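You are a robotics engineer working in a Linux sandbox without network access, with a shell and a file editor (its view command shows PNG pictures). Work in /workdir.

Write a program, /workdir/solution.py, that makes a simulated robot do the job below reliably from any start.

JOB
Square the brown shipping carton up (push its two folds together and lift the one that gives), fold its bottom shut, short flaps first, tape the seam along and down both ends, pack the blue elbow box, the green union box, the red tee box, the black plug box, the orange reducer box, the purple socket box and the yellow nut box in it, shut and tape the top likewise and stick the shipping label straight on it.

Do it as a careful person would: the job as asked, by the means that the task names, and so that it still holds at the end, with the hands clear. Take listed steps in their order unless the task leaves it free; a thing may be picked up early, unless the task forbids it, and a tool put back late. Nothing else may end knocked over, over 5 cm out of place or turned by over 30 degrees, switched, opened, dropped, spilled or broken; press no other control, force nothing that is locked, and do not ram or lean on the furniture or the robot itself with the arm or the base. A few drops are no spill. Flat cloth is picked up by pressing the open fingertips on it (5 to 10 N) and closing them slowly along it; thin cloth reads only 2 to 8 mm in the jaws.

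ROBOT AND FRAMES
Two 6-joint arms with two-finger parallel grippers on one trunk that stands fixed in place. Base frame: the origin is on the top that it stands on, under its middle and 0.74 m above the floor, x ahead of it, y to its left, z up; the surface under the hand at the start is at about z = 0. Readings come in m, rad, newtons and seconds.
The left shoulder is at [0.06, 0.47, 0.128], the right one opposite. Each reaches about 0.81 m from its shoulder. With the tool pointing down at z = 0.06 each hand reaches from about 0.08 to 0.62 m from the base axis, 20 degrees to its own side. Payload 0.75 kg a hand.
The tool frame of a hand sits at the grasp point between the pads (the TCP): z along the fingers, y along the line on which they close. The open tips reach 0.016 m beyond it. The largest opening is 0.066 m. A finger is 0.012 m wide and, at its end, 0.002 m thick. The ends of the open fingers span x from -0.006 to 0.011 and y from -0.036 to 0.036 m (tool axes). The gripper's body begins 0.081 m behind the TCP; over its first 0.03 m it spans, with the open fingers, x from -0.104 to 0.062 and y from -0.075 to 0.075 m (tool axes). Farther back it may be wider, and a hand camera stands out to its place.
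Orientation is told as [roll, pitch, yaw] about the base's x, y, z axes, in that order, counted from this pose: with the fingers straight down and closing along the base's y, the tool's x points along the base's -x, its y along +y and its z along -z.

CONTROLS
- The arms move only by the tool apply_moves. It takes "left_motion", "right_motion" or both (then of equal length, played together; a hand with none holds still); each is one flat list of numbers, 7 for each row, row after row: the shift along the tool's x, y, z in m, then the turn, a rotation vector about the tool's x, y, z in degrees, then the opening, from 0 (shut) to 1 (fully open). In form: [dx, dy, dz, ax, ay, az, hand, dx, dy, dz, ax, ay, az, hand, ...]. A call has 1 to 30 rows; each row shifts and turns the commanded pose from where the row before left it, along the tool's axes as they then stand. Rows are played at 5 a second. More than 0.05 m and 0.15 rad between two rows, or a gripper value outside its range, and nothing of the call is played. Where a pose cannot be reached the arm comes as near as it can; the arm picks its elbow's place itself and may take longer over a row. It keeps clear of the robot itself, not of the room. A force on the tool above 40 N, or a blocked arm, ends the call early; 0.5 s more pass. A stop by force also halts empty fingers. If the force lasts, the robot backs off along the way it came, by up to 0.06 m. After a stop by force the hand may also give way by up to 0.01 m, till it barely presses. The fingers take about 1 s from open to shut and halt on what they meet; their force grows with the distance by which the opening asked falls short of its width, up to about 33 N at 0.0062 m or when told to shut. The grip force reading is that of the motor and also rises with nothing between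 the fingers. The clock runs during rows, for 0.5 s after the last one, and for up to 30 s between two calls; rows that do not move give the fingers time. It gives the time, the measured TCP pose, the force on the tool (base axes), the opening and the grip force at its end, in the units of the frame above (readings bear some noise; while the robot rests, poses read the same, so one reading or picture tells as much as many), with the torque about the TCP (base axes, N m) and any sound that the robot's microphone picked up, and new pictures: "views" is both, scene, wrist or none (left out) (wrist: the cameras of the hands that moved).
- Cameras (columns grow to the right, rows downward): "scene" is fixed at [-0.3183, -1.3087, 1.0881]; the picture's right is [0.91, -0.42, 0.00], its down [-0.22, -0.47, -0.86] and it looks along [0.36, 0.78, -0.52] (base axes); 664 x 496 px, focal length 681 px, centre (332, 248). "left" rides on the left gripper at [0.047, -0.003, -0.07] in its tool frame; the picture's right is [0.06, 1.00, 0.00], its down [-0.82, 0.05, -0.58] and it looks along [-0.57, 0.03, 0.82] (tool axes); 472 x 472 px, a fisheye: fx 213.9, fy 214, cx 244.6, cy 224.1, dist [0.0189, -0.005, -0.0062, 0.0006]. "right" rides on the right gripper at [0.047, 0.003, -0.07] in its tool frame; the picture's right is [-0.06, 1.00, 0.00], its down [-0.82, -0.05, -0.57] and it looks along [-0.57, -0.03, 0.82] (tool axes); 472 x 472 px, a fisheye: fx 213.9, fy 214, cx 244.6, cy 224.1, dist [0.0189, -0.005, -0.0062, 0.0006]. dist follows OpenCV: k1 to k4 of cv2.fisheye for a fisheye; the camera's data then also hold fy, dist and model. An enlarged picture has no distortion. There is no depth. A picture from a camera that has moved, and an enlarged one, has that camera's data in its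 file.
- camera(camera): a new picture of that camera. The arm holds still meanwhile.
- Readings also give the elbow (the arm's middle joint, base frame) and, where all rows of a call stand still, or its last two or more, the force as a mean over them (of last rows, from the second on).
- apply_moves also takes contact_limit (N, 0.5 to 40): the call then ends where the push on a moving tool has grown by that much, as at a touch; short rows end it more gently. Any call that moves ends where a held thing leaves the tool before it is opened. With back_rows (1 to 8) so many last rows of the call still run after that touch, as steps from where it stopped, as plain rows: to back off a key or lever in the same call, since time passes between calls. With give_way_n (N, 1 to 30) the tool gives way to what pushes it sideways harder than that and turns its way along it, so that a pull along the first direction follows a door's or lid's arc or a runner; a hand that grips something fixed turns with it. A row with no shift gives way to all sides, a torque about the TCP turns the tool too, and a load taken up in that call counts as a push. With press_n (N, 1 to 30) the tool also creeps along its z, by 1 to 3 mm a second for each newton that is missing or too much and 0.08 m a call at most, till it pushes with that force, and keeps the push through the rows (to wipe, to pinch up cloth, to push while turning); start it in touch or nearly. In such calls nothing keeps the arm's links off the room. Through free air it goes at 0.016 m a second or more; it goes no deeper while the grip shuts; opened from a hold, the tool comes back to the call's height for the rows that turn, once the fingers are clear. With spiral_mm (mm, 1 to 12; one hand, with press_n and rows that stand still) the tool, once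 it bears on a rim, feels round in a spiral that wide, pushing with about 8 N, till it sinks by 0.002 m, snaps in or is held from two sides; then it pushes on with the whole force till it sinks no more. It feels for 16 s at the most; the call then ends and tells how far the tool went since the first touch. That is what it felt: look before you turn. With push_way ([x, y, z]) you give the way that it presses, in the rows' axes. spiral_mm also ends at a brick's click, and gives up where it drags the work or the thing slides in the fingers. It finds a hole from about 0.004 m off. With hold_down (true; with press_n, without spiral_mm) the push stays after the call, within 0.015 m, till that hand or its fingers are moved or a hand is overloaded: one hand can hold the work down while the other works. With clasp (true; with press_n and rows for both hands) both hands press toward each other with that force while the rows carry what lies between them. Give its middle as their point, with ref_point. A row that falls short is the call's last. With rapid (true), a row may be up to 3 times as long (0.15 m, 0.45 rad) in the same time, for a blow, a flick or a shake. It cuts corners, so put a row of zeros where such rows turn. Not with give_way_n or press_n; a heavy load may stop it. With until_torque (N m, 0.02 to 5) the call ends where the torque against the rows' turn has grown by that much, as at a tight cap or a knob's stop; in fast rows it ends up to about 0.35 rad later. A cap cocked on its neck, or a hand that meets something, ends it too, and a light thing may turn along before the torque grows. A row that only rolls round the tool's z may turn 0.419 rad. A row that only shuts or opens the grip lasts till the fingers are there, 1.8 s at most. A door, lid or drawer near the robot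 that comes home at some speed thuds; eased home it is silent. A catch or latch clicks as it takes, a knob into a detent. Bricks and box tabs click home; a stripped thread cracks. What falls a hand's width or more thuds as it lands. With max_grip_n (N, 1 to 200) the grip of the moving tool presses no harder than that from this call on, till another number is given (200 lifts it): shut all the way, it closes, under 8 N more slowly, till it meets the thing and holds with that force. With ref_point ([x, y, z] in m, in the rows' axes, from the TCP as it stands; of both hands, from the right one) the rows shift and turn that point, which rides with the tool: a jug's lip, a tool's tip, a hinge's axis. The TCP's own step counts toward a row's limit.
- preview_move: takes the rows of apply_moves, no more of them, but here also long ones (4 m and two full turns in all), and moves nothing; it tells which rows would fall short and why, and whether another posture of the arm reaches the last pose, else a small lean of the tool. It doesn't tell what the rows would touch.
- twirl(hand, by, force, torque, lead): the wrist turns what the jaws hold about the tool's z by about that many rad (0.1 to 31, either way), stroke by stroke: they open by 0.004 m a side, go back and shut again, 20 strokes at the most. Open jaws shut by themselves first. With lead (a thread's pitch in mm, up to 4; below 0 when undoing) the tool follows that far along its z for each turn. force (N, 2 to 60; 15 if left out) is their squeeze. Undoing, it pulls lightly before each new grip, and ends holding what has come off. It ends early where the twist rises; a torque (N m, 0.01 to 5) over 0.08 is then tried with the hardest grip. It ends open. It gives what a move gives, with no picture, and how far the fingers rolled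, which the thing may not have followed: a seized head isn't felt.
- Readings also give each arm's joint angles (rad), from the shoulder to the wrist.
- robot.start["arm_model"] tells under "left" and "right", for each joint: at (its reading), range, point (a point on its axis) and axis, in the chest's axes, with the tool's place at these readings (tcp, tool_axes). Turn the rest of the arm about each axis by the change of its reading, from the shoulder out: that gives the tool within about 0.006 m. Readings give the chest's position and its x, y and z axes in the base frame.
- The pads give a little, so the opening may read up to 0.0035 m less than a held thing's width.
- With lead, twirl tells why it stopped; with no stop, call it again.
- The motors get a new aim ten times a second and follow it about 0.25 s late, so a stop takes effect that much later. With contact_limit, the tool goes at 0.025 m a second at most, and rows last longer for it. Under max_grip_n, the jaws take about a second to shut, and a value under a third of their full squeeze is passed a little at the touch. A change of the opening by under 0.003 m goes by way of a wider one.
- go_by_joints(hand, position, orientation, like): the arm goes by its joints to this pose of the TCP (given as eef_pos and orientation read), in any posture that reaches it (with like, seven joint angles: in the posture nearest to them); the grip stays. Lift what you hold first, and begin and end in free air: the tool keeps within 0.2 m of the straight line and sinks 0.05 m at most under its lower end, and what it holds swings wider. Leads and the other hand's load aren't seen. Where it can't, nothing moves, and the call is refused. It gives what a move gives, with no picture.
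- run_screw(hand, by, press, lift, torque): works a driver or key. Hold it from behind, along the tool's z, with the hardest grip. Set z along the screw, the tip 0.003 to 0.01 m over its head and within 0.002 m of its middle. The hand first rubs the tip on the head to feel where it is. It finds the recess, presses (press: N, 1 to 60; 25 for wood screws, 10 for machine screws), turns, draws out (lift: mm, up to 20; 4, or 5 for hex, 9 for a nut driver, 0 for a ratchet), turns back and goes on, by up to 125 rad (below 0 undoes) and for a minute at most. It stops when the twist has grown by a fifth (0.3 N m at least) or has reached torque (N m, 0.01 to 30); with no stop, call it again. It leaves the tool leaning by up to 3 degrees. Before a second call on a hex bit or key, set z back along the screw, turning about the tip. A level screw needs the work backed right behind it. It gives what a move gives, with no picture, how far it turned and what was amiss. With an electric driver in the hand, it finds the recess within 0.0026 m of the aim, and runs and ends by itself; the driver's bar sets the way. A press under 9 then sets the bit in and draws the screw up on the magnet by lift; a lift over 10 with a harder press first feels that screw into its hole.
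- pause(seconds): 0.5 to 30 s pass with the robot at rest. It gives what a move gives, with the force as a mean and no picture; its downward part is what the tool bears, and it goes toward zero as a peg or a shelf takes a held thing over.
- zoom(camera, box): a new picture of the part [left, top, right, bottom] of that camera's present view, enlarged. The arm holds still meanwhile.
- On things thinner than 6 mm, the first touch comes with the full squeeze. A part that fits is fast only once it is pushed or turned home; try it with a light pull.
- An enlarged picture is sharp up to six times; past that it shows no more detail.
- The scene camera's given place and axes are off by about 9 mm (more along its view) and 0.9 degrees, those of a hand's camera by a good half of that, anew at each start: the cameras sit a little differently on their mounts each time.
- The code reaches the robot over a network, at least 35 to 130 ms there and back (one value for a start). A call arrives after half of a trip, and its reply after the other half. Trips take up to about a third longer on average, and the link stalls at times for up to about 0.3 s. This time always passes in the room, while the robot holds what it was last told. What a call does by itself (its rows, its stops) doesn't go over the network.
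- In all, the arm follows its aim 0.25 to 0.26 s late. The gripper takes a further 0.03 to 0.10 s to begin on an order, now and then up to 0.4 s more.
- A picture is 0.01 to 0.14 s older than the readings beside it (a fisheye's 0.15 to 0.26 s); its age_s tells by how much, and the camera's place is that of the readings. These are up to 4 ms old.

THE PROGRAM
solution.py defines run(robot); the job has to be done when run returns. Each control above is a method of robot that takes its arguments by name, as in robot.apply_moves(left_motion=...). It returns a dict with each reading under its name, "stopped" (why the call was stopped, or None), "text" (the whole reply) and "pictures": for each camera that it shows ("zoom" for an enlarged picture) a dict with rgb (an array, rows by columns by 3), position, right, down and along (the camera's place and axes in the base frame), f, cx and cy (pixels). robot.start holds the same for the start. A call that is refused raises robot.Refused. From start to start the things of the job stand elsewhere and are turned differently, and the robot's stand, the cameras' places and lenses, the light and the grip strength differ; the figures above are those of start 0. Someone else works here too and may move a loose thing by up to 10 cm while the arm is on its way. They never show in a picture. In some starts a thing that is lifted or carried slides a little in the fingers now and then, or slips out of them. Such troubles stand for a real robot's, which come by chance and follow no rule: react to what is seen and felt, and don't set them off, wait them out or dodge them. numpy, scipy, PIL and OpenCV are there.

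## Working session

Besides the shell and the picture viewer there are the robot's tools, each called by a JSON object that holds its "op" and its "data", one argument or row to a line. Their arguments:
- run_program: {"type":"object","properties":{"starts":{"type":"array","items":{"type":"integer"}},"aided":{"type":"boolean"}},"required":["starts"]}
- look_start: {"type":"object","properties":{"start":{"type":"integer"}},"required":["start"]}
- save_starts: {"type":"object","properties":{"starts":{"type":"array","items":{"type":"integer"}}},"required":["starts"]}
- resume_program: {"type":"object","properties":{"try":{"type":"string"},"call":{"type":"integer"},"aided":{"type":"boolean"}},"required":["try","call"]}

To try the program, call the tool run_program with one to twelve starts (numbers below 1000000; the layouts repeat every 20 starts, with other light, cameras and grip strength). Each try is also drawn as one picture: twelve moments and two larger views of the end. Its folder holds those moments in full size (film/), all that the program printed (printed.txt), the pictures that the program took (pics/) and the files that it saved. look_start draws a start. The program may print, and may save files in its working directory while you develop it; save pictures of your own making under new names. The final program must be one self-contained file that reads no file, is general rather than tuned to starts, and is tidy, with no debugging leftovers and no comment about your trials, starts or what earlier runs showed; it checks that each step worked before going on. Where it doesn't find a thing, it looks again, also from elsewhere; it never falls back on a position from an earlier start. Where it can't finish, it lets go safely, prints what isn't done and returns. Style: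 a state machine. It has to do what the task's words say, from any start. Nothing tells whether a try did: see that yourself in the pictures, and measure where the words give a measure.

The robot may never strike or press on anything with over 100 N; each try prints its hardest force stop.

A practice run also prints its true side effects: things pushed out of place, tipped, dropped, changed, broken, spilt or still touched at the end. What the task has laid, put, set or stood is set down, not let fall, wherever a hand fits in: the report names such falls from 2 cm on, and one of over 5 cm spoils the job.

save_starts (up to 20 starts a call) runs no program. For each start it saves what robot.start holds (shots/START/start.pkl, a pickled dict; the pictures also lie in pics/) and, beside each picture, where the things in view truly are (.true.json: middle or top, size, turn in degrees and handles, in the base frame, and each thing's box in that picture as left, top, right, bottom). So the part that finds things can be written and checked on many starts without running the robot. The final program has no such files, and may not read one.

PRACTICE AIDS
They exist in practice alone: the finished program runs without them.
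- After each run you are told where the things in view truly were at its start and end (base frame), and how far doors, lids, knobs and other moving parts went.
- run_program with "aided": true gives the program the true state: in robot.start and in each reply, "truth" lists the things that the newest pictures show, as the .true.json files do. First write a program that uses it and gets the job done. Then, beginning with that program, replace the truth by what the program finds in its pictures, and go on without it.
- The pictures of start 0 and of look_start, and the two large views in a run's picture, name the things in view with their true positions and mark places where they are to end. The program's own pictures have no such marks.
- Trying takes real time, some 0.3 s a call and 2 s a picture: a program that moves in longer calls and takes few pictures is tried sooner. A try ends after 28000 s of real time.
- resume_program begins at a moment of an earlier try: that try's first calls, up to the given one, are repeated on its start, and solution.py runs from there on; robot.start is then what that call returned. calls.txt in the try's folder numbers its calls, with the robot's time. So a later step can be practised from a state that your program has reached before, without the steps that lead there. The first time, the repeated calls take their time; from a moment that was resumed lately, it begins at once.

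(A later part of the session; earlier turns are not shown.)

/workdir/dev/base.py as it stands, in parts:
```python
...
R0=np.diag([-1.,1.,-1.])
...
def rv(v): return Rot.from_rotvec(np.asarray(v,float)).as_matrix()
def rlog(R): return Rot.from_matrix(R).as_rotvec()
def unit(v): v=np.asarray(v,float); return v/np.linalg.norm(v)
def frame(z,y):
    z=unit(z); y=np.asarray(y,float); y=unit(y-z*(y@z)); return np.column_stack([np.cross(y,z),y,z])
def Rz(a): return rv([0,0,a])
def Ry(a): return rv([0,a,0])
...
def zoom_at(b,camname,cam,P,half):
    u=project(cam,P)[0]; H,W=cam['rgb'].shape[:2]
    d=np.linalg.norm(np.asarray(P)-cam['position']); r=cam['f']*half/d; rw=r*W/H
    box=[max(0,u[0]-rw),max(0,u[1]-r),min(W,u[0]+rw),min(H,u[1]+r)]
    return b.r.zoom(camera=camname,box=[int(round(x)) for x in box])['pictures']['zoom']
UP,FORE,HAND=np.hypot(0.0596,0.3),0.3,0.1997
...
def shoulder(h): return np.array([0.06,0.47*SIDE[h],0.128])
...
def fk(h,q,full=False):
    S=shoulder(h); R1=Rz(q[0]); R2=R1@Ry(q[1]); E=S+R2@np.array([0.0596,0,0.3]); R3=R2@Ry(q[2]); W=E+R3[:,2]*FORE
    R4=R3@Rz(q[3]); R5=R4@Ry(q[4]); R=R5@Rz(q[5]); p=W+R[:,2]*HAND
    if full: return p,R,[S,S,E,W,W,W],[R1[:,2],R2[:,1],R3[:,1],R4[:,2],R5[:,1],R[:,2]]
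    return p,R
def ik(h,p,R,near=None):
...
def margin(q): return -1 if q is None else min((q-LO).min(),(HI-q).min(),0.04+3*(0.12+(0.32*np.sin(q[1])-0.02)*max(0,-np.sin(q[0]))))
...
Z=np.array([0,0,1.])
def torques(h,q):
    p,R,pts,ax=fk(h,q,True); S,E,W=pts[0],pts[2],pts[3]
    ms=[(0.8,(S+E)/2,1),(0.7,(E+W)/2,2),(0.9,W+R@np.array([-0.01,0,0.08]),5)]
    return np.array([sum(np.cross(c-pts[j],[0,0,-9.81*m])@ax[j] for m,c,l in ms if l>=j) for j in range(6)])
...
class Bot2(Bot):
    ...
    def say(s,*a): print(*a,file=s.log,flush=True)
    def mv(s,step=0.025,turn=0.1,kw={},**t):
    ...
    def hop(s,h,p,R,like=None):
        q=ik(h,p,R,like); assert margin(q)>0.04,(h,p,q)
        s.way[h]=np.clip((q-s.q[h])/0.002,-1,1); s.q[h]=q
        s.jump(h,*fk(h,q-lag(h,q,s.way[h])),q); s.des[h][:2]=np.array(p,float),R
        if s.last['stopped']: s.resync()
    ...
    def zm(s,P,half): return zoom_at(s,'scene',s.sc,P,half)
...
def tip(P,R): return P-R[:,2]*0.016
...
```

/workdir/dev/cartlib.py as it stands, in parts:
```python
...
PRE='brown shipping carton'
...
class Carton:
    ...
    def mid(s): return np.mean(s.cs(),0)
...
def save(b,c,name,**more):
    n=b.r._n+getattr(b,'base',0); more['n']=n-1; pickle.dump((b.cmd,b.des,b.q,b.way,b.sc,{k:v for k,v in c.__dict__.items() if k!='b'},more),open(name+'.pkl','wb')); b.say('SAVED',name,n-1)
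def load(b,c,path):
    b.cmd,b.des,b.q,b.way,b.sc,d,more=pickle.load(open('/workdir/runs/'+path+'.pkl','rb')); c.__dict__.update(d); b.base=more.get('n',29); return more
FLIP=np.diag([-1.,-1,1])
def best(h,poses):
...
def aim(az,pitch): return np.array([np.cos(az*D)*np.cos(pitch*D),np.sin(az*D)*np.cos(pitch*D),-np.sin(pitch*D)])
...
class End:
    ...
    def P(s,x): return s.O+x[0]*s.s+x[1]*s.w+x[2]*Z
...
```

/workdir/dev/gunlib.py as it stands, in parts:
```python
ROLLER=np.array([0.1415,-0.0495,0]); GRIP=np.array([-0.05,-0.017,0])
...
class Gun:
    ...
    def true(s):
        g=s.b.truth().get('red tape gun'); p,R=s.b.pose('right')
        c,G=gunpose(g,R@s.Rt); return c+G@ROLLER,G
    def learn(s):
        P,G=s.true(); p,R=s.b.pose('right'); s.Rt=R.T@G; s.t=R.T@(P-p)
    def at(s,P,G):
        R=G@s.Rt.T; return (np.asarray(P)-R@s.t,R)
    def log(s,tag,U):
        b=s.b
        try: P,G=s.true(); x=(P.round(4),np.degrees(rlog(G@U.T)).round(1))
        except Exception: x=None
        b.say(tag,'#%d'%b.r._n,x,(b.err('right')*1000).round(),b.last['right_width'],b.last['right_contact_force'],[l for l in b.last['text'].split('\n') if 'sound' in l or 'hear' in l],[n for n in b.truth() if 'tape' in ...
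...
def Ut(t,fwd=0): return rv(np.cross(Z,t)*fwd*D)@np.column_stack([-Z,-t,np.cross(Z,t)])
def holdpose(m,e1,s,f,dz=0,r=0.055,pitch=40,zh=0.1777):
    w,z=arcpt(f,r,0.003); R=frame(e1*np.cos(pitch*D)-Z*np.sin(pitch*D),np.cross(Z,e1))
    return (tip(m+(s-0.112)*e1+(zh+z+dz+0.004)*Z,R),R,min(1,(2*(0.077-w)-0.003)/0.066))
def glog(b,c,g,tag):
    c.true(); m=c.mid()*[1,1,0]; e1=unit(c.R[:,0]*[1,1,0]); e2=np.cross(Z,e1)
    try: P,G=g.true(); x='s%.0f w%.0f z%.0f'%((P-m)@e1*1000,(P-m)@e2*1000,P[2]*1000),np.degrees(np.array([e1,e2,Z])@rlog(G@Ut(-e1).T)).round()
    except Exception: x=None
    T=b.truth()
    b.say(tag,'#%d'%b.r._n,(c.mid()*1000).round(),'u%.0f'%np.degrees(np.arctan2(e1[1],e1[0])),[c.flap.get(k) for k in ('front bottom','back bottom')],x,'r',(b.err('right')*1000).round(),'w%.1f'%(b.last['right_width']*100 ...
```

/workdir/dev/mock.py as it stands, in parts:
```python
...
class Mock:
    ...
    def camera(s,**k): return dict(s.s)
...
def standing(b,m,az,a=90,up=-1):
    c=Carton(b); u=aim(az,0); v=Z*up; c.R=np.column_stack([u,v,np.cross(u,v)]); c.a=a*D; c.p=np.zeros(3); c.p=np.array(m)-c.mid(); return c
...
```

View /workdir/tmp/m1.png

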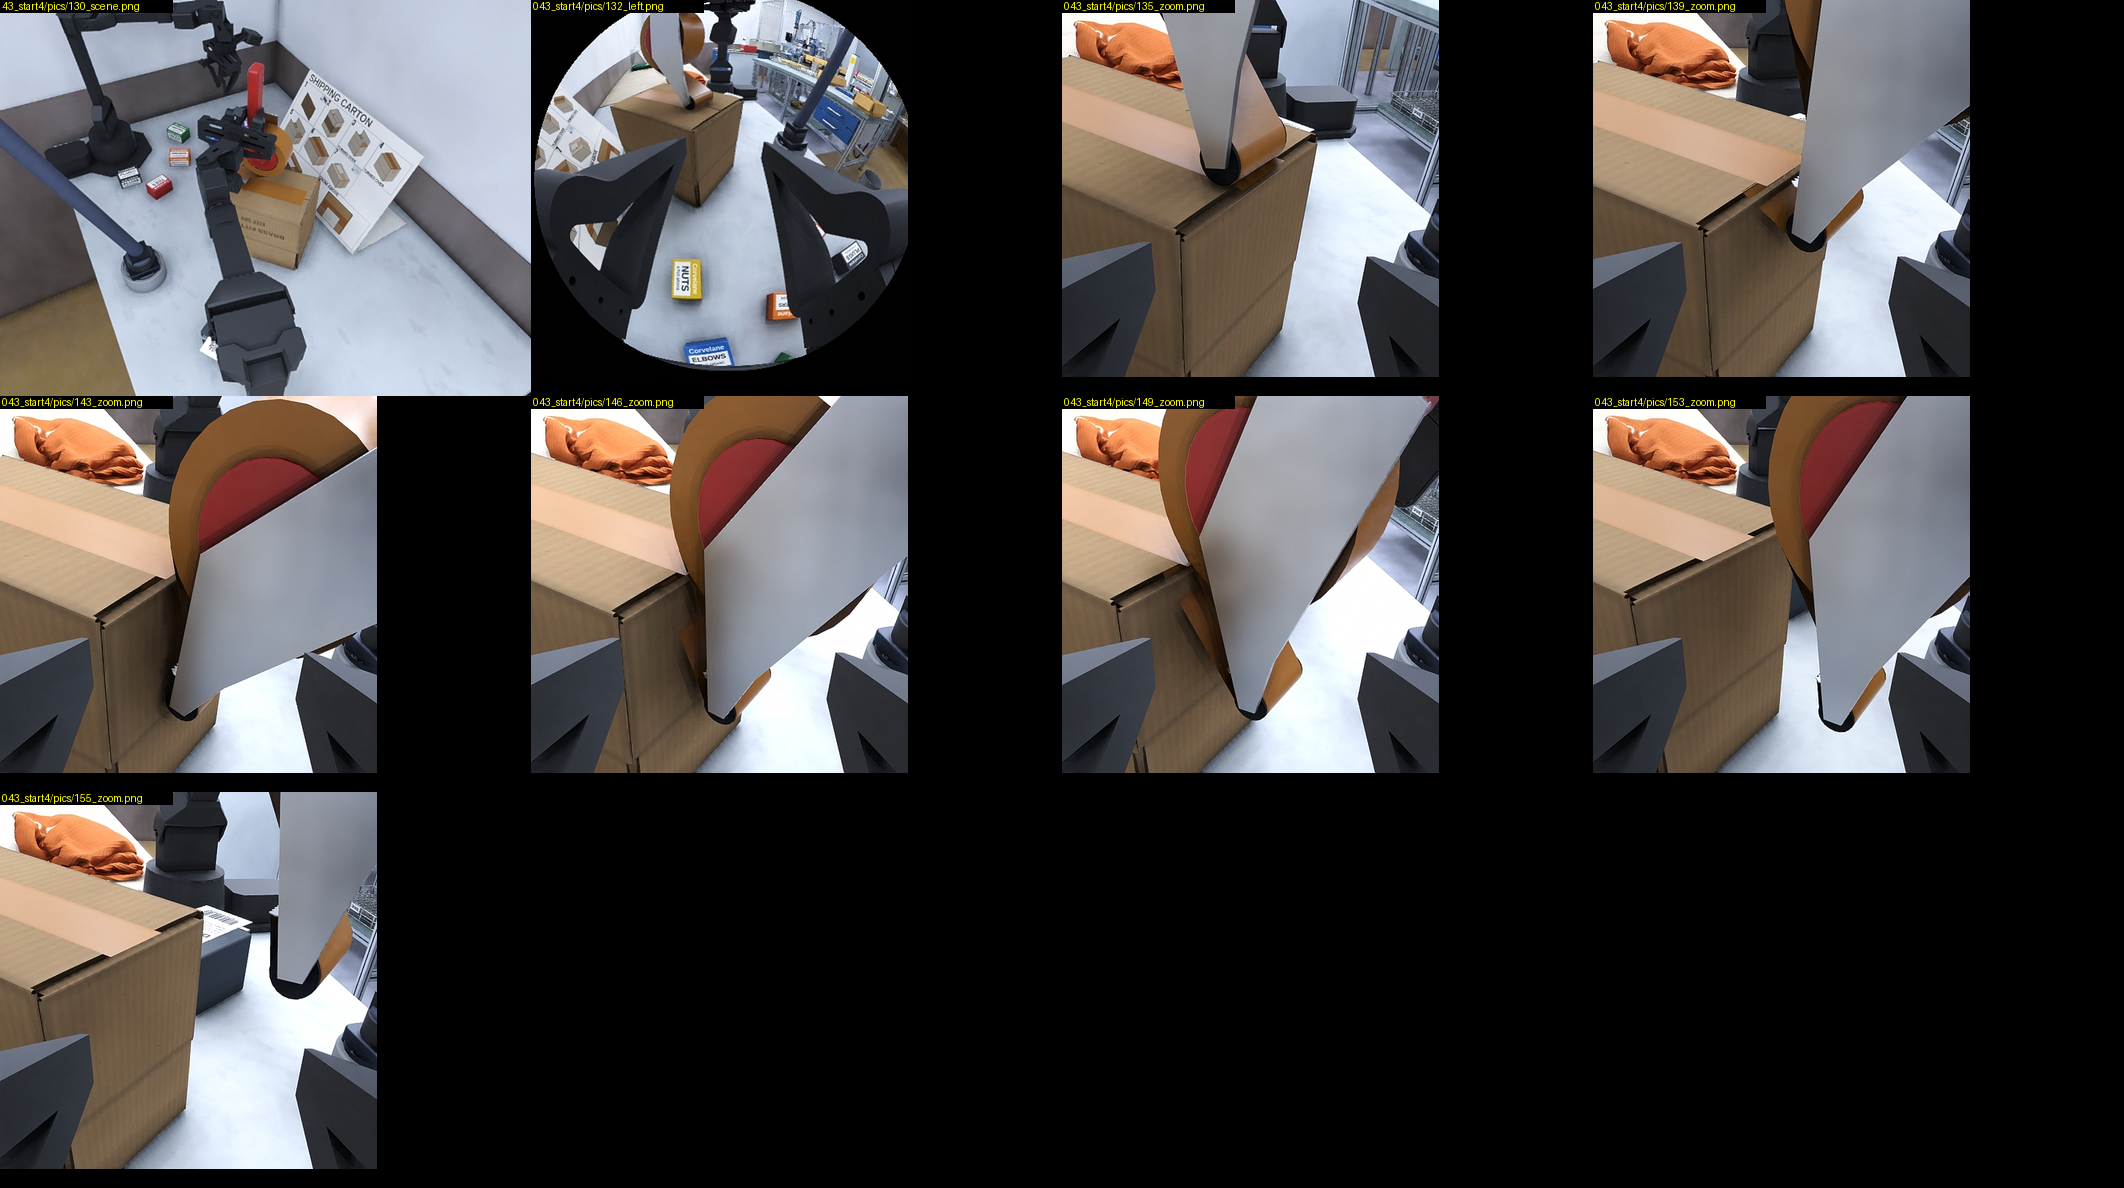

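```bash
cd /workdir
cat > tmp/t.py <<'E'
exec(open('/workdir/dev/mock.py').read())
import json
# pole: back-project onto plane y=0
for s,pts in ((4,[(180,333),(100,252),(10,163)]),(0,[(222,308),(180,232),(122,130)])):
    c=pickle.load(open(f'/workdir/shots/{s}/start.pkl','rb'))['pictures']['scene']
    for u,v in pts:
        d=np.array(c['along'])+np.array(c['right'])*(u-c['cx'])/c['f']+np.array(c['down'])*(v-c['cy'])/c['f']; P=np.array(c['position']); print(s,(P-d*P[1]/d[1]).round(3))
for s in range(20):
    T={}
    for cam in ('scene','left','right'):
        t=json.load(open(f'/workdir/shots/{s}/pics/000_{cam}.true.json')); t=t.get('things',t) if isinstance(t,dict) else t
        T.update({x['name']:x for x in t})
    f=T.get('label feeder'); g=T.get('red tape gun'); c=T.get(PRE); l=T.get('shipping label')
    cor=f and [np.array(f['centre'])+Rz(f['yaw']*D)@[a*.06,b*.059,0] for a in(-1,1) for b in(-1,1)]
    top=f and max(cor,key=lambda p:p[1])
    print(s,'feeder',f and (f['centre'][:2],f['yaw'],top[:2].round(3).tolist()),'label',l and (l['centre'][:2],l['yaw']),'gun',g and (g['centre'][:2],g['yaw']),'carton',c and (c['centre'][:2],c['yaw']))
E
python3 tmp/t.py; cat dev/top.py
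```

```text
4 [-0.017  0.     0.056]
4 [-0.081  0.     0.308]
4 [-0.129  0.     0.488]
0 [0.002 0.    0.123]
0 [-0.074  0.     0.351]
0 [-0.159  0.     0.6  ]
0 feeder ([0.294, -0.219], -90.0, [0.353, -0.159]) label ([0.268, -0.219], -90.0) gun ([0.382, -0.39], -13.0) carton ([0.282, 0.129], -74.0)
1 feeder None label ([0.297, -0.29], -74.0) gun None carton ([0.18, 0.066], -86.0)
2 feeder ([0.366, -0.222], -94.0, [0.311, -0.158]) label ([0.34, -0.22], -94.0) gun ([0.337, -0.429], 22.0) carton ([0.307, 0.112], -79.0)
3 feeder None label ([0.227, -0.267], -106.0) gun None carton ([0.335, 0.054], -92.0)
4 feeder ([0.124, -0.254], -58.0, [0.142, -0.172]) label ([0.102, -0.268], -58.0) gun ([0.375, -0.471], -7.0) carton ([0.308, 0.052], -83.0)
5 feeder ([0.348, -0.247], -90.0, [0.289, -0.187]) label ([0.322, -0.246], -90.0) gun ([0.351, -0.431], 7.0) carton ([0.374, 0.078], -87.0)
6 feeder ([0.262, -0.24], -84.0, [0.314, -0.174]) label ([0.237, -0.243], -84.0) gun ([0.355, -0.391], 1.0) carton ([0.349, 0.099], -98.0)
7 feeder ([0.24, -0.227], -85.0, [0.294, -0.162]) label ([0.214, -0.229], -85.0) gun ([0.377, -0.402], 4.0) carton ([0.316, 0.112], -82.0)
8 feeder None label ([0.272, -0.227], -84.0) gun None carton ([0.359, 0.103], -95.0)
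9 feeder ([0.28, -0.229], -104.0, [0.237, -0.157]) label ([0.255, -0.223], -104.0) gun ([0.357, -0.44], -7.0) carton ([0.369, 0.089], -98.0)
10 feeder ([0.267, -0.228], -113.0, [0.236, -0.15]) label ([0.243, -0.218], -113.0) gun ([0.361, -0.424], 5.0) carton ([0.381, 0.106], -90.0)
11 feeder ([0.398, -0.281], -101.0, [0.352, -0.211]) label ([0.372, -0.276], -101.0) gun ([0.455, -0.487], 1.0) carton ([0.348, 0.081], -84.0)
12 feeder ([0.333, -0.233], -88.0, [0.39, -0.171]) label ([0.307, -0.234], -88.0) gun ([0.329, -0.403], 11.0) carton ([0.364, 0.108], -90.0)
13 feeder None label ([0.225, -0.235], -81.0) gun None carton ([0.344, 0.11], -91.0)
14 feeder ([0.369, -0.231], -89.0, [0.427, -0.17]) label ([0.343, -0.231], -89.0) gun ([0.343, -0.409], 3.0) carton ([0.33, 0.108], -102.0)
15 feeder None label ([0.323, -0.283], -77.0) gun None carton ([0.235, 0.057], -111.0)
16 feeder ([0.311, -0.169], -96.0, [0.259, -0.103]) label ([0.285, -0.166], -96.0) gun ([0.327, -0.381], 15.0) carton ([0.372, 0.179], -106.0)
17 feeder None label ([0.35, -0.241], -89.0) gun None carton ([0.337, 0.093], -91.0)
18 feeder ([0.356, -0.221], -85.0, [0.41, -0.156]) label ([0.33, -0.223], -85.0) gun ([0.465, -0.431], -5.0) carton ([0.332, 0.102], -83.0)
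19 feeder ([0.2, -0.278], -78.0, [0.245, -0.207]) label ([0.174, -0.283], -78.0) gun ([0.465, -0.364], 20.0) carton ([0.295, 0.059], -95.0)
import json,glob,numpy as np,cv2
S=420
tiles=[]
for s in range(20):
    T={}
    for f in glob.glob(f'shots/{s}/pics/*.true.json'):
        t=json.load(open(f)); t=t.get('things',t) if isinstance(t,dict) else t
        for x in t: T[x['name']]=x
    im=np.full((300,440,3),255,np.uint8)
    px=lambda p:(int(220-(p[1]-0.03)*S*0.9),int(280-p[0]*S*0.9))
    def rect(c,yaw,x0,x1,y0,y1,col,th=1):
        a=np.radians(yaw);R=np.array([[np.cos(a),-np.sin(a)],[np.sin(a),np.cos(a)]])
        P=[px(np.array(c[:2])+R@q) for q in ((x0,y0),(x1,y0),(x1,y1),(x0,y1))]
        cv2.polylines(im,[np.array(P)],True,col,th)
    for x in (0.2,0.4,0.6): cv2.line(im,px((x,.6)),px((x,-.6)),(225,225,225))
    for y in (-.4,-.2,0,.2,.4): cv2.line(im,px((0,y)),px((.7,y)),(225,225,225))
    cv2.circle(im,px((0,0)),15,(0,0,0)); cv2.circle(im,px((0.06,.47)),30,(0,0,0)); cv2.circle(im,px((0.06,-.47)),30,(0,0,0))
    for n,x in T.items():
        if n=='brown shipping carton': rect(x['centre'],x['yaw'],-.11,.26,-.127,.127,(0,100,160),2); rect(x['centre'],x['yaw'],-.11,.11,-.05,.05,(0,100,160))
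        elif 'carton' in n or 'size' not in x: pass
        else: w,h=x['size'][:2]; rect(x['centre'],x['yaw'],-w/2,w/2,-h/2,h/2,(200,0,0) if 'box' in n else (0,0,200) if 'gun' in n else (0,140,0) if 'label' in n else (150,0,150))
    cv2.putText(im,str(s),(5,20),0,0.7,(0,0,0),2); cv2.rectangle(im,(0,0),(439,299),(0,0,0))
    tiles.append(im)
    if s==0: print(list(T))
cv2.imwrite('tmp/m1.png',np.vstack([np.hstack(tiles[i:i+4]) for i in range(0,20,4)]))
```

```bash
cd /workdir; cat > dev/coll.py <<'E'
HANDPTS=np.array([[0,0,0.008,0.008],[0,0,-0.03,0.025],[0,.035,-0.06,0.02],[0,-.035,-0.06,0.02],[0,.058,-0.096,0.022],[0,-.058,-0.096,0.022],[0,0,-0.1,0.03],[0.043,0,-0.088,0.02],[-0.045,0,-0.11,0.028],[-0.08,0,-0.108,0.028],[0,0,-0.145,0.038]])
def spheres(h,q):
    p,R,pts,_=fk(h,q,True); S,E,W=pts[0],pts[2],pts[3]
    arm=[[*(S+(E-S)*t),0.035] for t in (0.35,0.7)]+[[*E,0.045]]+[[*(E+(W-E)*t),0.033] for t in (0.2,0.4,0.6,0.8)]+[[*W,0.038]]
    return np.vstack([arm,np.column_stack([p+HANDPTS[:,:3]@R.T,HANDPTS[:,3]])])
def poledist(S):
    a=np.array([0.005,0,0.05]); d=unit([-0.28,0,1]); v=S[:,:3]-a; t=np.clip(v@d,-0.05,0.6)
    return (np.linalg.norm(v-t[:,None]*d,axis=1)-S[:,3]-np.where(t<0.05,0.04,0.022)).min()
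def pairdist(A,B): return (np.linalg.norm(A[:,None,:3]-B[None,:,:3],axis=2)-A[:,None,3]-B[None,:,3]).min()
E
cat > tmp/t.py <<'E'
exec(open('/workdir/dev/mock.py').read()); exec(open('/workdir/dev/coll.py').read())
b=Bot2(Mock()); g=Gun(b)
def setgrip(lam):
    R=Ry(lam*D)@R0@FLIP; g.Rt=R.T; g.t=R.T@(ROLLER-GRIP)
def path(m,az,f0,f2,top):
    zt=top+0.012; e1=aim(az,0); t=-e1; P=[(0.15,zt-0.06,f0),(0.126,zt-0.06,f0),(0.126,zt,f0)]+[(s,zt,0) for s in np.linspace(0.11,-0.09,12)]+[(-0.11,zt,f2/3),(-0.12,zt,f2*2/3)]+[(-0.126,zt-0.075*k,f2) for k in (0.1,.3,.6,1)]+[(-0.126,zt-0.075,30)]
    return [(g.at(np.array(m)+s*e1+z*Z,Ut(t,f)),np.array([[*(np.array(m)+s*e1+z*Z+Ut(t,f)@(np.array([x,-0.017,0])-ROLLER)),0.022] for x in (-0.14,-0.1,-0.05)])) for s,z,f in P]
def ev(P):
    out=[]
    for w in (0,1):
        q=ik('right',*P[0][0]); 
        if q is None: return 'start'
        if w: q=ik('right',*P[0][0],q+[0,0,0,np.pi*(1 if q[3]<0 else -1),-2*q[4],np.pi*(1 if q[5]<0 else -1)])
        q0=q; m=9; dq=0; pd=9; rch=0
        for (p,R),G in P:
            n=ik('right',p,R,q)
            if n is None: return 'reach'
            dq=max(dq,np.abs(n-q).max()); q=n; m=min(m,margin(q)); pd=min(pd,poledist(np.vstack([spheres('right',q),G]))); rch=max(rch,np.linalg.norm(p-R[:,2]*HAND-shoulder('right')))
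        out.append((m if dq<1.5 else -5,pd,rch))
    o=max(out); return 'm%.1f p%3.0f r%.0f'%(o[0],o[1]*1000,o[2]*1000)
for lam in (0,20):
  setgrip(lam)
  for top in (0.18,0.105):
    print('lean',lam,'top',top)
    for az in (-60,-50,-40,-30,-20,-10,0):
        print(az,' | '.join('%-16s'%ev(path((0.295,y,0),az,-10,62,top)) for y in (-0.04,0,0.04,0.07)))
E
python3 tmp/t.py
```

```text
lean 0 top 0.18
-60 m0.2 p -7 r604   | reach            | reach            | reach           
-50 m0.4 p-29 r554   | m0.3 p-20 r591   | reach            | reach           
-40 m0.4 p-47 r501   | m0.4 p-33 r538   | m0.4 p-38 r575   | m0.1 p-24 r603  
-30 m0.4 p-23 r447   | m0.4 p-30 r483   | m0.4 p-53 r519   | m0.4 p-30 r547  
-20 m-5.0 p-28 r461  | m0.4 p-39 r478   | m0.4 p-32 r497   | m0.4 p-36 r513  
-10 m0.4 p-22 r502   | m0.4 p-11 r519   | m0.4 p-44 r539   | m-5.0 p-28 r555 
0 m0.4 p -4 r544   | m0.4 p-41 r562   | m0.4 p -4 r582   | m0.4 p-12 r599  
lean 0 top 0.105
-60 m0.2 p-22 r586   | reach            | reach            | reach           
-50 m0.4 p-46 r535   | m0.3 p-25 r573   | reach            | reach           
-40 m0.4 p-47 r480   | m0.4 p-33 r518   | m0.3 p-44 r557   | m0.2 p-36 r586  
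-30 m0.4 p-34 r423   | m0.4 p-44 r461   | m0.4 p-53 r499   | m0.4 p-40 r528  
-20 m0.4 p-28 r425   | m0.4 p-44 r443   | m0.4 p-52 r464   | m0.4 p-38 r482  
-10 m0.4 p-26 r470   | m0.4 p-30 r488   | m0.4 p-41 r509   | m0.4 p-33 r526  
0 m0.4 p -4 r518   | m0.4 p-41 r537   | m0.4 p-17 r558   | m0.4 p-24 r575  
lean 20 top 0.18
-60 m0.4 p 13 r547   | m0.3 p 20 r585   | reach            | reach           
-50 m0.4 p-13 r501   | m0.4 p  3 r539   | m0.3 p  8 r578   | reach           
-40 m0.4 p  0 r454   | m0.4 p-17 r492   | m0.4 p -3 r530   | m0.4 p -1 r559  
-30 m0.4 p-38 r406   | m0.4 p -4 r444   | m0.4 p-11 r482   | m0.4 p-10 r510  
-20 m0.4 p -2 r429   | m0.4 p-34 r449   | m0.4 p-23 r471   | m0.4 p  7 r489  
-10 m0.4 p-22 r471   | m0.4 p  4 r490   | m0.4 p-14 r512   | m0.4 p-35 r530  
0 m0.4 p -4 r515   | m0.4 p-41 r535   | m0.4 p -4 r557   | m0.4 p  4 r575  
lean 20 top 0.105
-60 m0.4 p -5 r532   | m0.2 p  4 r572   | reach            | reach           
-50 m0.4 p-33 r485   | m0.4 p-16 r524   | m0.2 p -6 r564   | m0.1 p-12 r594  
-40 m0.4 p-15 r436   | m0.4 p-37 r475   | m0.4 p-17 r515   | m0.3 p-17 r544  
-30 m0.4 p-45 r386   | m0.4 p-20 r426   | m0.4 p-30 r465   | m0.4 p-28 r494  
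-20 m0.4 p-31 r409   | m0.4 p-48 r428   | m0.4 p-24 r450   | m0.4 p-10 r469  
-10 m0.4 p-26 r456   | m0.4 p-20 r476   | m0.4 p-50 r498   | m0.4 p-46 r516  
0 m0.4 p -4 r503   | m0.4 p-41 r523   | m0.4 p -8 r546   | m0.3 p-31 r564  
```

```bash
cd /workdir
cat dev/e13.py; sed 's/array//g' runs/029_start4/log.txt | cut -c1-150; sed 's/array//g' runs/032_start4/log.txt | cut -c1-150 | head -14
```

```text
def test(b,c):
    m=c.mid(); e1=unit(c.R[:,0]*[1,1,0]); E={h:End(m,e1,h,0.174,45) for h in SIDE}
    def short(h,f,off=0.005,up=0,dw=0):
        s,z=arcpt(f,0.05,off); E[h].p=np.interp(f,[0,60,135],[55,55,72])*D
        p,R,g=E[h].pose((s,0.077-0.008+dw,z+up),0,0.0); R=R@Rz(E[h].roll*D)
        return p,R,0
    b.mv(left=[(None,None,0)],right=[(None,None,0)])
    for h in SIDE:
        opts=[]
        for r in (45,-45,135,-135):
            E[h].roll=r; P=[short(h,0,0.04,0.035),short(h,0),short(h,90),short(h,135)]
            if P[0][1][:,0]@E[h].s<0: continue
            qs=[ik(h,*p[:2]) for p in P]; opts.append((min(margin(q) for q in qs),r))
        b.say(opts); E[h].roll=max(opts)[1]; b.hop(h,*short(h,0,0.04,0.035)[:2])
    b.mv(**{h:[short(h,0,0.04)] for h in SIDE})
    for k in range(4):
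        for fs in ((0,15,30,45,60,75),(92,),(105,),(120,),(135,),(150,)) if k==0 else ((60,75,90,105),(120,135,150)):
            b.mv(**{h:[short(h,f) for f in fs] for h in SIDE},step=0.01); c.log(fs[-1],'scene' if fs[-1] in(150,) and k==0 else None)
            if fs[-1]==105 and max(b.err(h)[2] for h in SIDE)>0.009:
                for dw in (0.008,-0.008,0):
                    b.mv(**{h:[short(h,105,dw=dw)] for h in SIDE},step=0.004); c.log('wig')
        if k==2: b.last=b.r.pause(seconds=30); c.log('held')
        b.mv(**{h:[short(h,f) for f in (135,120,105,90,75,60,45)] for h in SIDE},step=0.01); c.log('back','scene')
def run(robot):
    b=Bot2(robot); c=Carton(b); load(b,c,'028_start4/up'); c.log('','scene'); test(b,c); save(b,c,'short')
 #2 mid [295  -5 127] u-59/-0 v [ 0.  0. -1.] a83  | l[ 1  0 -1] F[ 0  0 -8] r[ 1 -1  5] F[ 2  2 -1] 
[(np.float64(0.04679120446492661), 45), (np.float64(0.04679120446492661), -45)]
[(np.float64(0.39999999999999997), 45), (np.float64(0.39999999999999997), -45)]
75 #7 mid [295 -11 126] u-50/-0 v [ 0.  0. -1.] a83 bB-5 fB-6 lB58 rB55 | l[0 1 9] F[-7 16  2] r[ 6 -5  6] F[ -8 -15   3] 
92 #8 mid [297 -12 126] u-50/0 v [ 0.  0. -1.] a85 bB-6 fB-6 lB67 rB67 | l[ 3  1 16] F[-6 15  7] r[ 5 -4 11] F[ -2 -12  10] 
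105 #9 mid [295 -11 126] u-50/0 v [ 0. -0. -1.] a87 lB92 rB90 | l[5 0 8] F[-2  8  0] r[0 0 4] F[3 2 9] 
120 #10 mid [294 -11 126] u-50/-0 v [ 0.  0. -1.] a88 lB113 rB107 | l[ 4 -1  5] F[-5 12 -1] r[-2  2  2] F[-3 -4  5] 
135 #11 mid [294 -11 126] u-50/-0 v [ 0.  0. -1.] a88 lB131 rB119 | l[ 2 -1  4] F[-5 10  0] r[-3  3  4] F[1 3 9] 
150 #13 mid [291  -8 126] u-51/0 v [ 0. -0. -1.] a90 lB130 rB129 | l[ 6 -5 13] F[ 13 -22  10] r[-10   8   6] F[ 8 19  7] 
back #15 mid [291  -7 127] u-50/0 v [ 0.  0. -1.] a88 lB72 rB68 | l[-1  1 -1] F[  6 -12   2] r[ 0 -1  0] F[-1  1 -7] 
105 #16 mid [291  -7 126] u-50/-0 v [ 0.  0. -1.] a88 lB99 rB93 | l[1 1 2] F[-7 12 -2] r[-1  1  2] F[2 3 7] 
150 #17 mid [288  -6 126] u-50/0 v [ 0. -0. -1.] a90 lB131 rB129 | l[ 5 -4 10] F[ 13 -24   9] r[-10   9   8] F[ 6 18  6] 
back #19 mid [288  -6 127] u-50/-0 v [-0. -0. -1.] a89 lB74 rB72 | l[ 0 -1 -1] F[  7 -13   2] r[ 0  0 -1] F[-1  1 -8] 
105 #20 mid [289  -6 126] u-50/-0 v [ 0.  0. -1.] a89 lB99 rB93 | l[0 1 2] F[-7 13 -3] r[-1  1  1] F[2 2 7] 
150 #21 mid [287  -5 126] u-51/0 v [-0. -0. -1.] a90 lB131 rB129 | l[ 5 -5  9] F[ 12 -22   8] r[-9  9 10] F[ 6 17  6] 
held #22 mid [286  -4 126] u-51/0 v [ 0. -0. -1.] a91 lB131 rB129 | l[ 3 -2 10] F[ 6 -8  3] r[-9  7 12] F[-2  5  1] 
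back #24 mid [286  -4 127] u-50/-0 v [-0. -0. -1.] a90 lB78 rB78 | l[ 0  0 -1] F[  6 -13   2] r[1 0 0] F[-1  0 -8] 
105 #25 mid [286  -4 126] u-50/-0 v [ 0.  0. -1.] a89 lB98 rB95 | l[0 0 3] F[-6 11 -4] r[1 1 1] F[ 0 -2  4] 
150 #26 mid [285  -5 126] u-51/0 v [ 0.  0. -1.] a90 lB131 rB130 | l[ 4 -3  8] F[ 12 -22   7] r[-9  9 11] F[ 8 20  8] 
back #28 mid [284  -5 127] u-51/-0 v [-0.  0. -1.] a90 lB78 rB78 | l[ 0  1 -2] F[ 4 -9 -1] r[1 1 1] F[-1  1 -8] 
SAVED short 66
pop #11 mid [317  -8  17] u-83/-0 v [0.99 0.12 0.01] a10  | l[0 1 3] F[-2  9 17] r[  5 -12  -5] F[  1 -15  -8] 
up #12 mid [310  52  79] u-83/-1 v [0.99 0.12 0.  ] a81  | l[0 1 3] F[-3  8 16] r[ 6 -2  8] F[ -5 -10   3] 
over #14 mid [314  15 160] u-84/-49 v [ 1.   0.1 -0. ] a133  | l[2 0 1] F[-1  3  2] r[3 2 7] F[ 0 -3  7] 
free #17 mid [310  46  76] u-84/0 v [0.99 0.11 0.  ] a76  | l[ 1  0 -2] F[-8  8 -6] r[-2 -1 -1] F[ 8  6 -3] 
margin 0.3828960548823952 1.0 [-1.7732  0.0668  2.4074  1.8712  1.1714 -0.9313]
hop #20 mid [310  46  76] u-84/0 v [0.99 0.11 0.  ] a76  | l[ 1  1 -1] F[ 1 -2  6] r[ 1 -1  2] F[ 2  2 -5] 
in #21 mid [310  46  77] u-84/0 v [0.99 0.11 0.  ] a76  | l[ 0  0 -1] F[-2 11  2] r[ 1 -1  3] F[ 3  3 -4] 
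pinch 0.0032 #22 mid [309  45  76] u-84/0 v [0.99 0.11 0.01] a75 bB-2 | l[ 0 -3  3] F[1 5 4] r[ 1 -1  3] F[ 3  2 -3] 
hang #24 mid [302  -5 137] u-59/0 v [ 0.08  0.04 -1.  ] a80 bB-4 | l[ 2 -1 -1] F[ 5 -7  5] r[ 1 -1  4] F[ 4  2 -2] 
down #25 mid [301  -5 128] u-57/1 v [ 0.02 -0.   -1.  ] a77 bB-1 | l[4 2 5] F[ 3 -2 12] r[ 1 -1  4] F[ 4  2 -1] 
stands #27 mid [303  -4 127] u-55/-0 v [ 0.  0. -1.] a77  | l[ 0  1 -2] F[ 0 -2 -8] r[ 1 -1  5] F[4 3 0] 
SAVED up 26
left 0.07788646135480726
right 0.39999999999999997
```

```bash
cd /workdir; python3 - <<'E'
s=open('dev/base.py').read()
s=s.replace("(0.9,W+R@np.array([-0.01,0,0.08]),5)]","(0.9,W+R@np.array([-0.01,0,0.08]),5),(LOAD[h],p+R@np.array([0.07,0,-0.03]),5)]").replace("def torques(h,q):","LOAD={'left':0,'right':0}\ndef torques(h,q):")
open('dev/base.py','w').write(s)
s=open('dev/gunlib.py').read()
s+='''
def lookat(C,P,up=Z):
    a=unit(np.asarray(P)-C); y=unit(np.cross(a,up)); dn=np.cross(a,y); z=0.82*a-0.57*dn; R=frame(z,y)
    return np.asarray(C)-R@[0.047,0,-0.07],R
def pickB(b,g,centre,yaw,lam=25):
    G=Rz(yaw*D); grip=np.array([-0.053,-0.017,0]); P=np.array([*centre[:2],0.029])+G@grip; R=G@Ry(lam*D)@R0@FLIP
    q=ik('right',P,R); q[5]=np.clip(q[5],-2.99,2.99); sg=np.sign(q[5]); R1=fk('right',q)[1]; b.say('pick q',q,np.degrees(rlog(R1@R.T)))
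    g.Rt=R.T@G; g.t=R.T@G@(ROLLER-grip); R=R1
    b.mv(right=[(None,None,0.7)]); b.hop('right',P-0.1*R[:,2],R,q)
    b.mv(right=[(P-0.04*R[:,2],R,0.7),(P,R,0.7),(P,R,0),(P,R,0)]); LOAD['right']=0.35
    Rr=max((rv(G[:,0]*k*40*D)@Ry(8*D)@R for k in (1,-1)),key=lambda M:margin(ik('right',P+0.06*Z,M,q))*(sg*ik('right',P+0.06*Z,M,q)[5]>0))
    g.way=[(P+0.15*Z,Rr),(P+0.06*Z,Rr),(P+0.004*Z,R)]; g.qup=ik('right',*g.way[0],q)
    b.mv(right=g.way[::-1],step=0.015)
def stroke(b,c,g,top):
    m=c.mid()*[1,1,0]; e1=unit(c.R[:,0]*[1,1,0]); e2=np.cross(Z,e1); t=-e1; zt=top+0.012
    def go(*P,step=0.008):
        b.mv(right=[g.at(m+s*e1+(zt+z)*Z,Ut(t,f)) for s,z,f in P],step=step,turn=0.07); glog(b,c,g,P[-1])
    b.hop('right',*g.at(m+0.19*e1+(zt+0.06)*Z,Ut(t)),np.array([0.6,0,2,0,-0.7,0])); b.say(b.q['right'])
    H=lambda f,dz=0:holdpose(m,e1,0.11,f,dz,pitch=60,zh=top-0.002)
    b.mv(left=[(None,None,1)]); b.hop('left',*H(51,0.05)[:2])
    b.mv(left=[H(51,0.01),H(51),H(70),H(90),H(90,-0.012)],step=0.008); c.log('held','scene'); glog(b,c,g,'hover'); g.learn()
    go((0.16,0,0),(0.15,-0.052,0),step=0.02); g.learn(); save(b,c,'pre',g=(g.Rt,g.t,g.way,g.qup))
    go((0.126,-0.052,0),(0.104,-0.052,0)); go((0.106,-0.02,0)); go((0.112,-0.006,0)); go((0.112,0.003,0),(0.10,0,0),(0.075,-0.012,0)); b.zm(m+0.1*e1+(top-0.03)*Z,0.1)
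    b.mv(left=[H(90,0.02),H(90,0.05)],step=0.02)
    A=m+0.02*e1+0.058*e2+top*Z; R=frame(aim(-100,45),e1); mg,F,q=best('left',[(tip(A+0.06*Z+0.04*e2,R),R),(tip(A,R),R)]); R=R@F
    b.hop('left',tip(A+0.06*Z+0.06*e2,R),R,q); b.mv(left=[(None,None,0)])
    go((-0.08,-0.012,0))
    b.mv(left=[(tip(A+0.02*Z,R),),(tip(A-0.014*Z,R),)],step=0.012); c.log('anchor','scene'); save(b,c,'anchor',g=(g.Rt,g.t,g.way,g.qup))
    go((-0.105,-0.012,15)); go((-0.114,-0.008,35)); go((-0.116,-0.012,50)); go((-0.114,-0.03,58)); go((-0.112,-0.07,58))
    for f in (50,42,34,26):
        go((-0.112,-0.07,f))
        if 'snap' in b.last['text']: break
    go((-0.16,-0.06,40),(-0.16,0.04,20),(-0.05,0.1,0),step=0.02)
    b.mv(left=[(tip(A+0.06*Z,R),)]); b.hop('left',*lookat(np.array([0.3,0.28,0.28]),m-0.114*e1+(top-0.13)*Z))
    cam=b.r.camera(camera='left')['pictures']['left']; zoom_at(b,'left',cam,m-0.114*e1+(top-0.02)*Z,0.1)
def putback(b,g):
    b.hop('right',*g.way[0],g.qup); b.mv(right=g.way[1:],step=0.015); LOAD['right']=0; p,R=g.way[-1]
    b.mv(right=[(p-0.004*Z,),(None,None,0.7),(None,None,0.7),(p-0.1*R[:,2],)],step=0.02); b.hop('right',np.array([0.3,-0.36,0.25]),R0)
'''
open('dev/gunlib.py','w').write(s)
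E
cat > dev/e21.py <<'E'
def run(robot):
    b=Bot2(robot); c=Carton(b); load(b,c,'033_start4/long'); c.log('','scene'); g=Gun(b)
    b.mv(right=[(b.des['right'][0]+0.04*Z,None,0.7)],left=[(b.des['left'][0]+0.04*Z,None,1)])
    b.hop('right',np.array([0.33,-0.4,0.25]),R0)
    pickB(b,g,[0.375,-0.471],-7); stroke(b,c,g,0.1797); putback(b,g); b.zm(c.mid()+0.05*Z,0.15); save(b,c,'taped')
E
cat dev/base.py dev/cartlib.py dev/gunlib.py dev/e21.py > solution.py
cat > tmp/t.py <<'E'
exec(open('/workdir/dev/mock.py').read())
b=Bot2(Mock()); c=standing(b,(0.312,-0.025,0.127),-50); g=Gun(b); Gun.learn=lambda s:0; glog=lambda *a:0; Bot2.zm=lambda *a:0; save=lambda *a,**k:0; zoom_at=lambda *a:0
pickB(b,g,[0.375,-0.471],-7); stroke(b,c,g,0.1797); putback(b,g)
E
python3 tmp/t.py
```

```text
pick q [-0.063   0.2086  2.0882  0.0261  1.2805 -2.99  ] [-2.5333  0.311  -5.4734]
[ 0.5529 -0.1634  1.9762 -0.2068 -0.693   0.2217]
```

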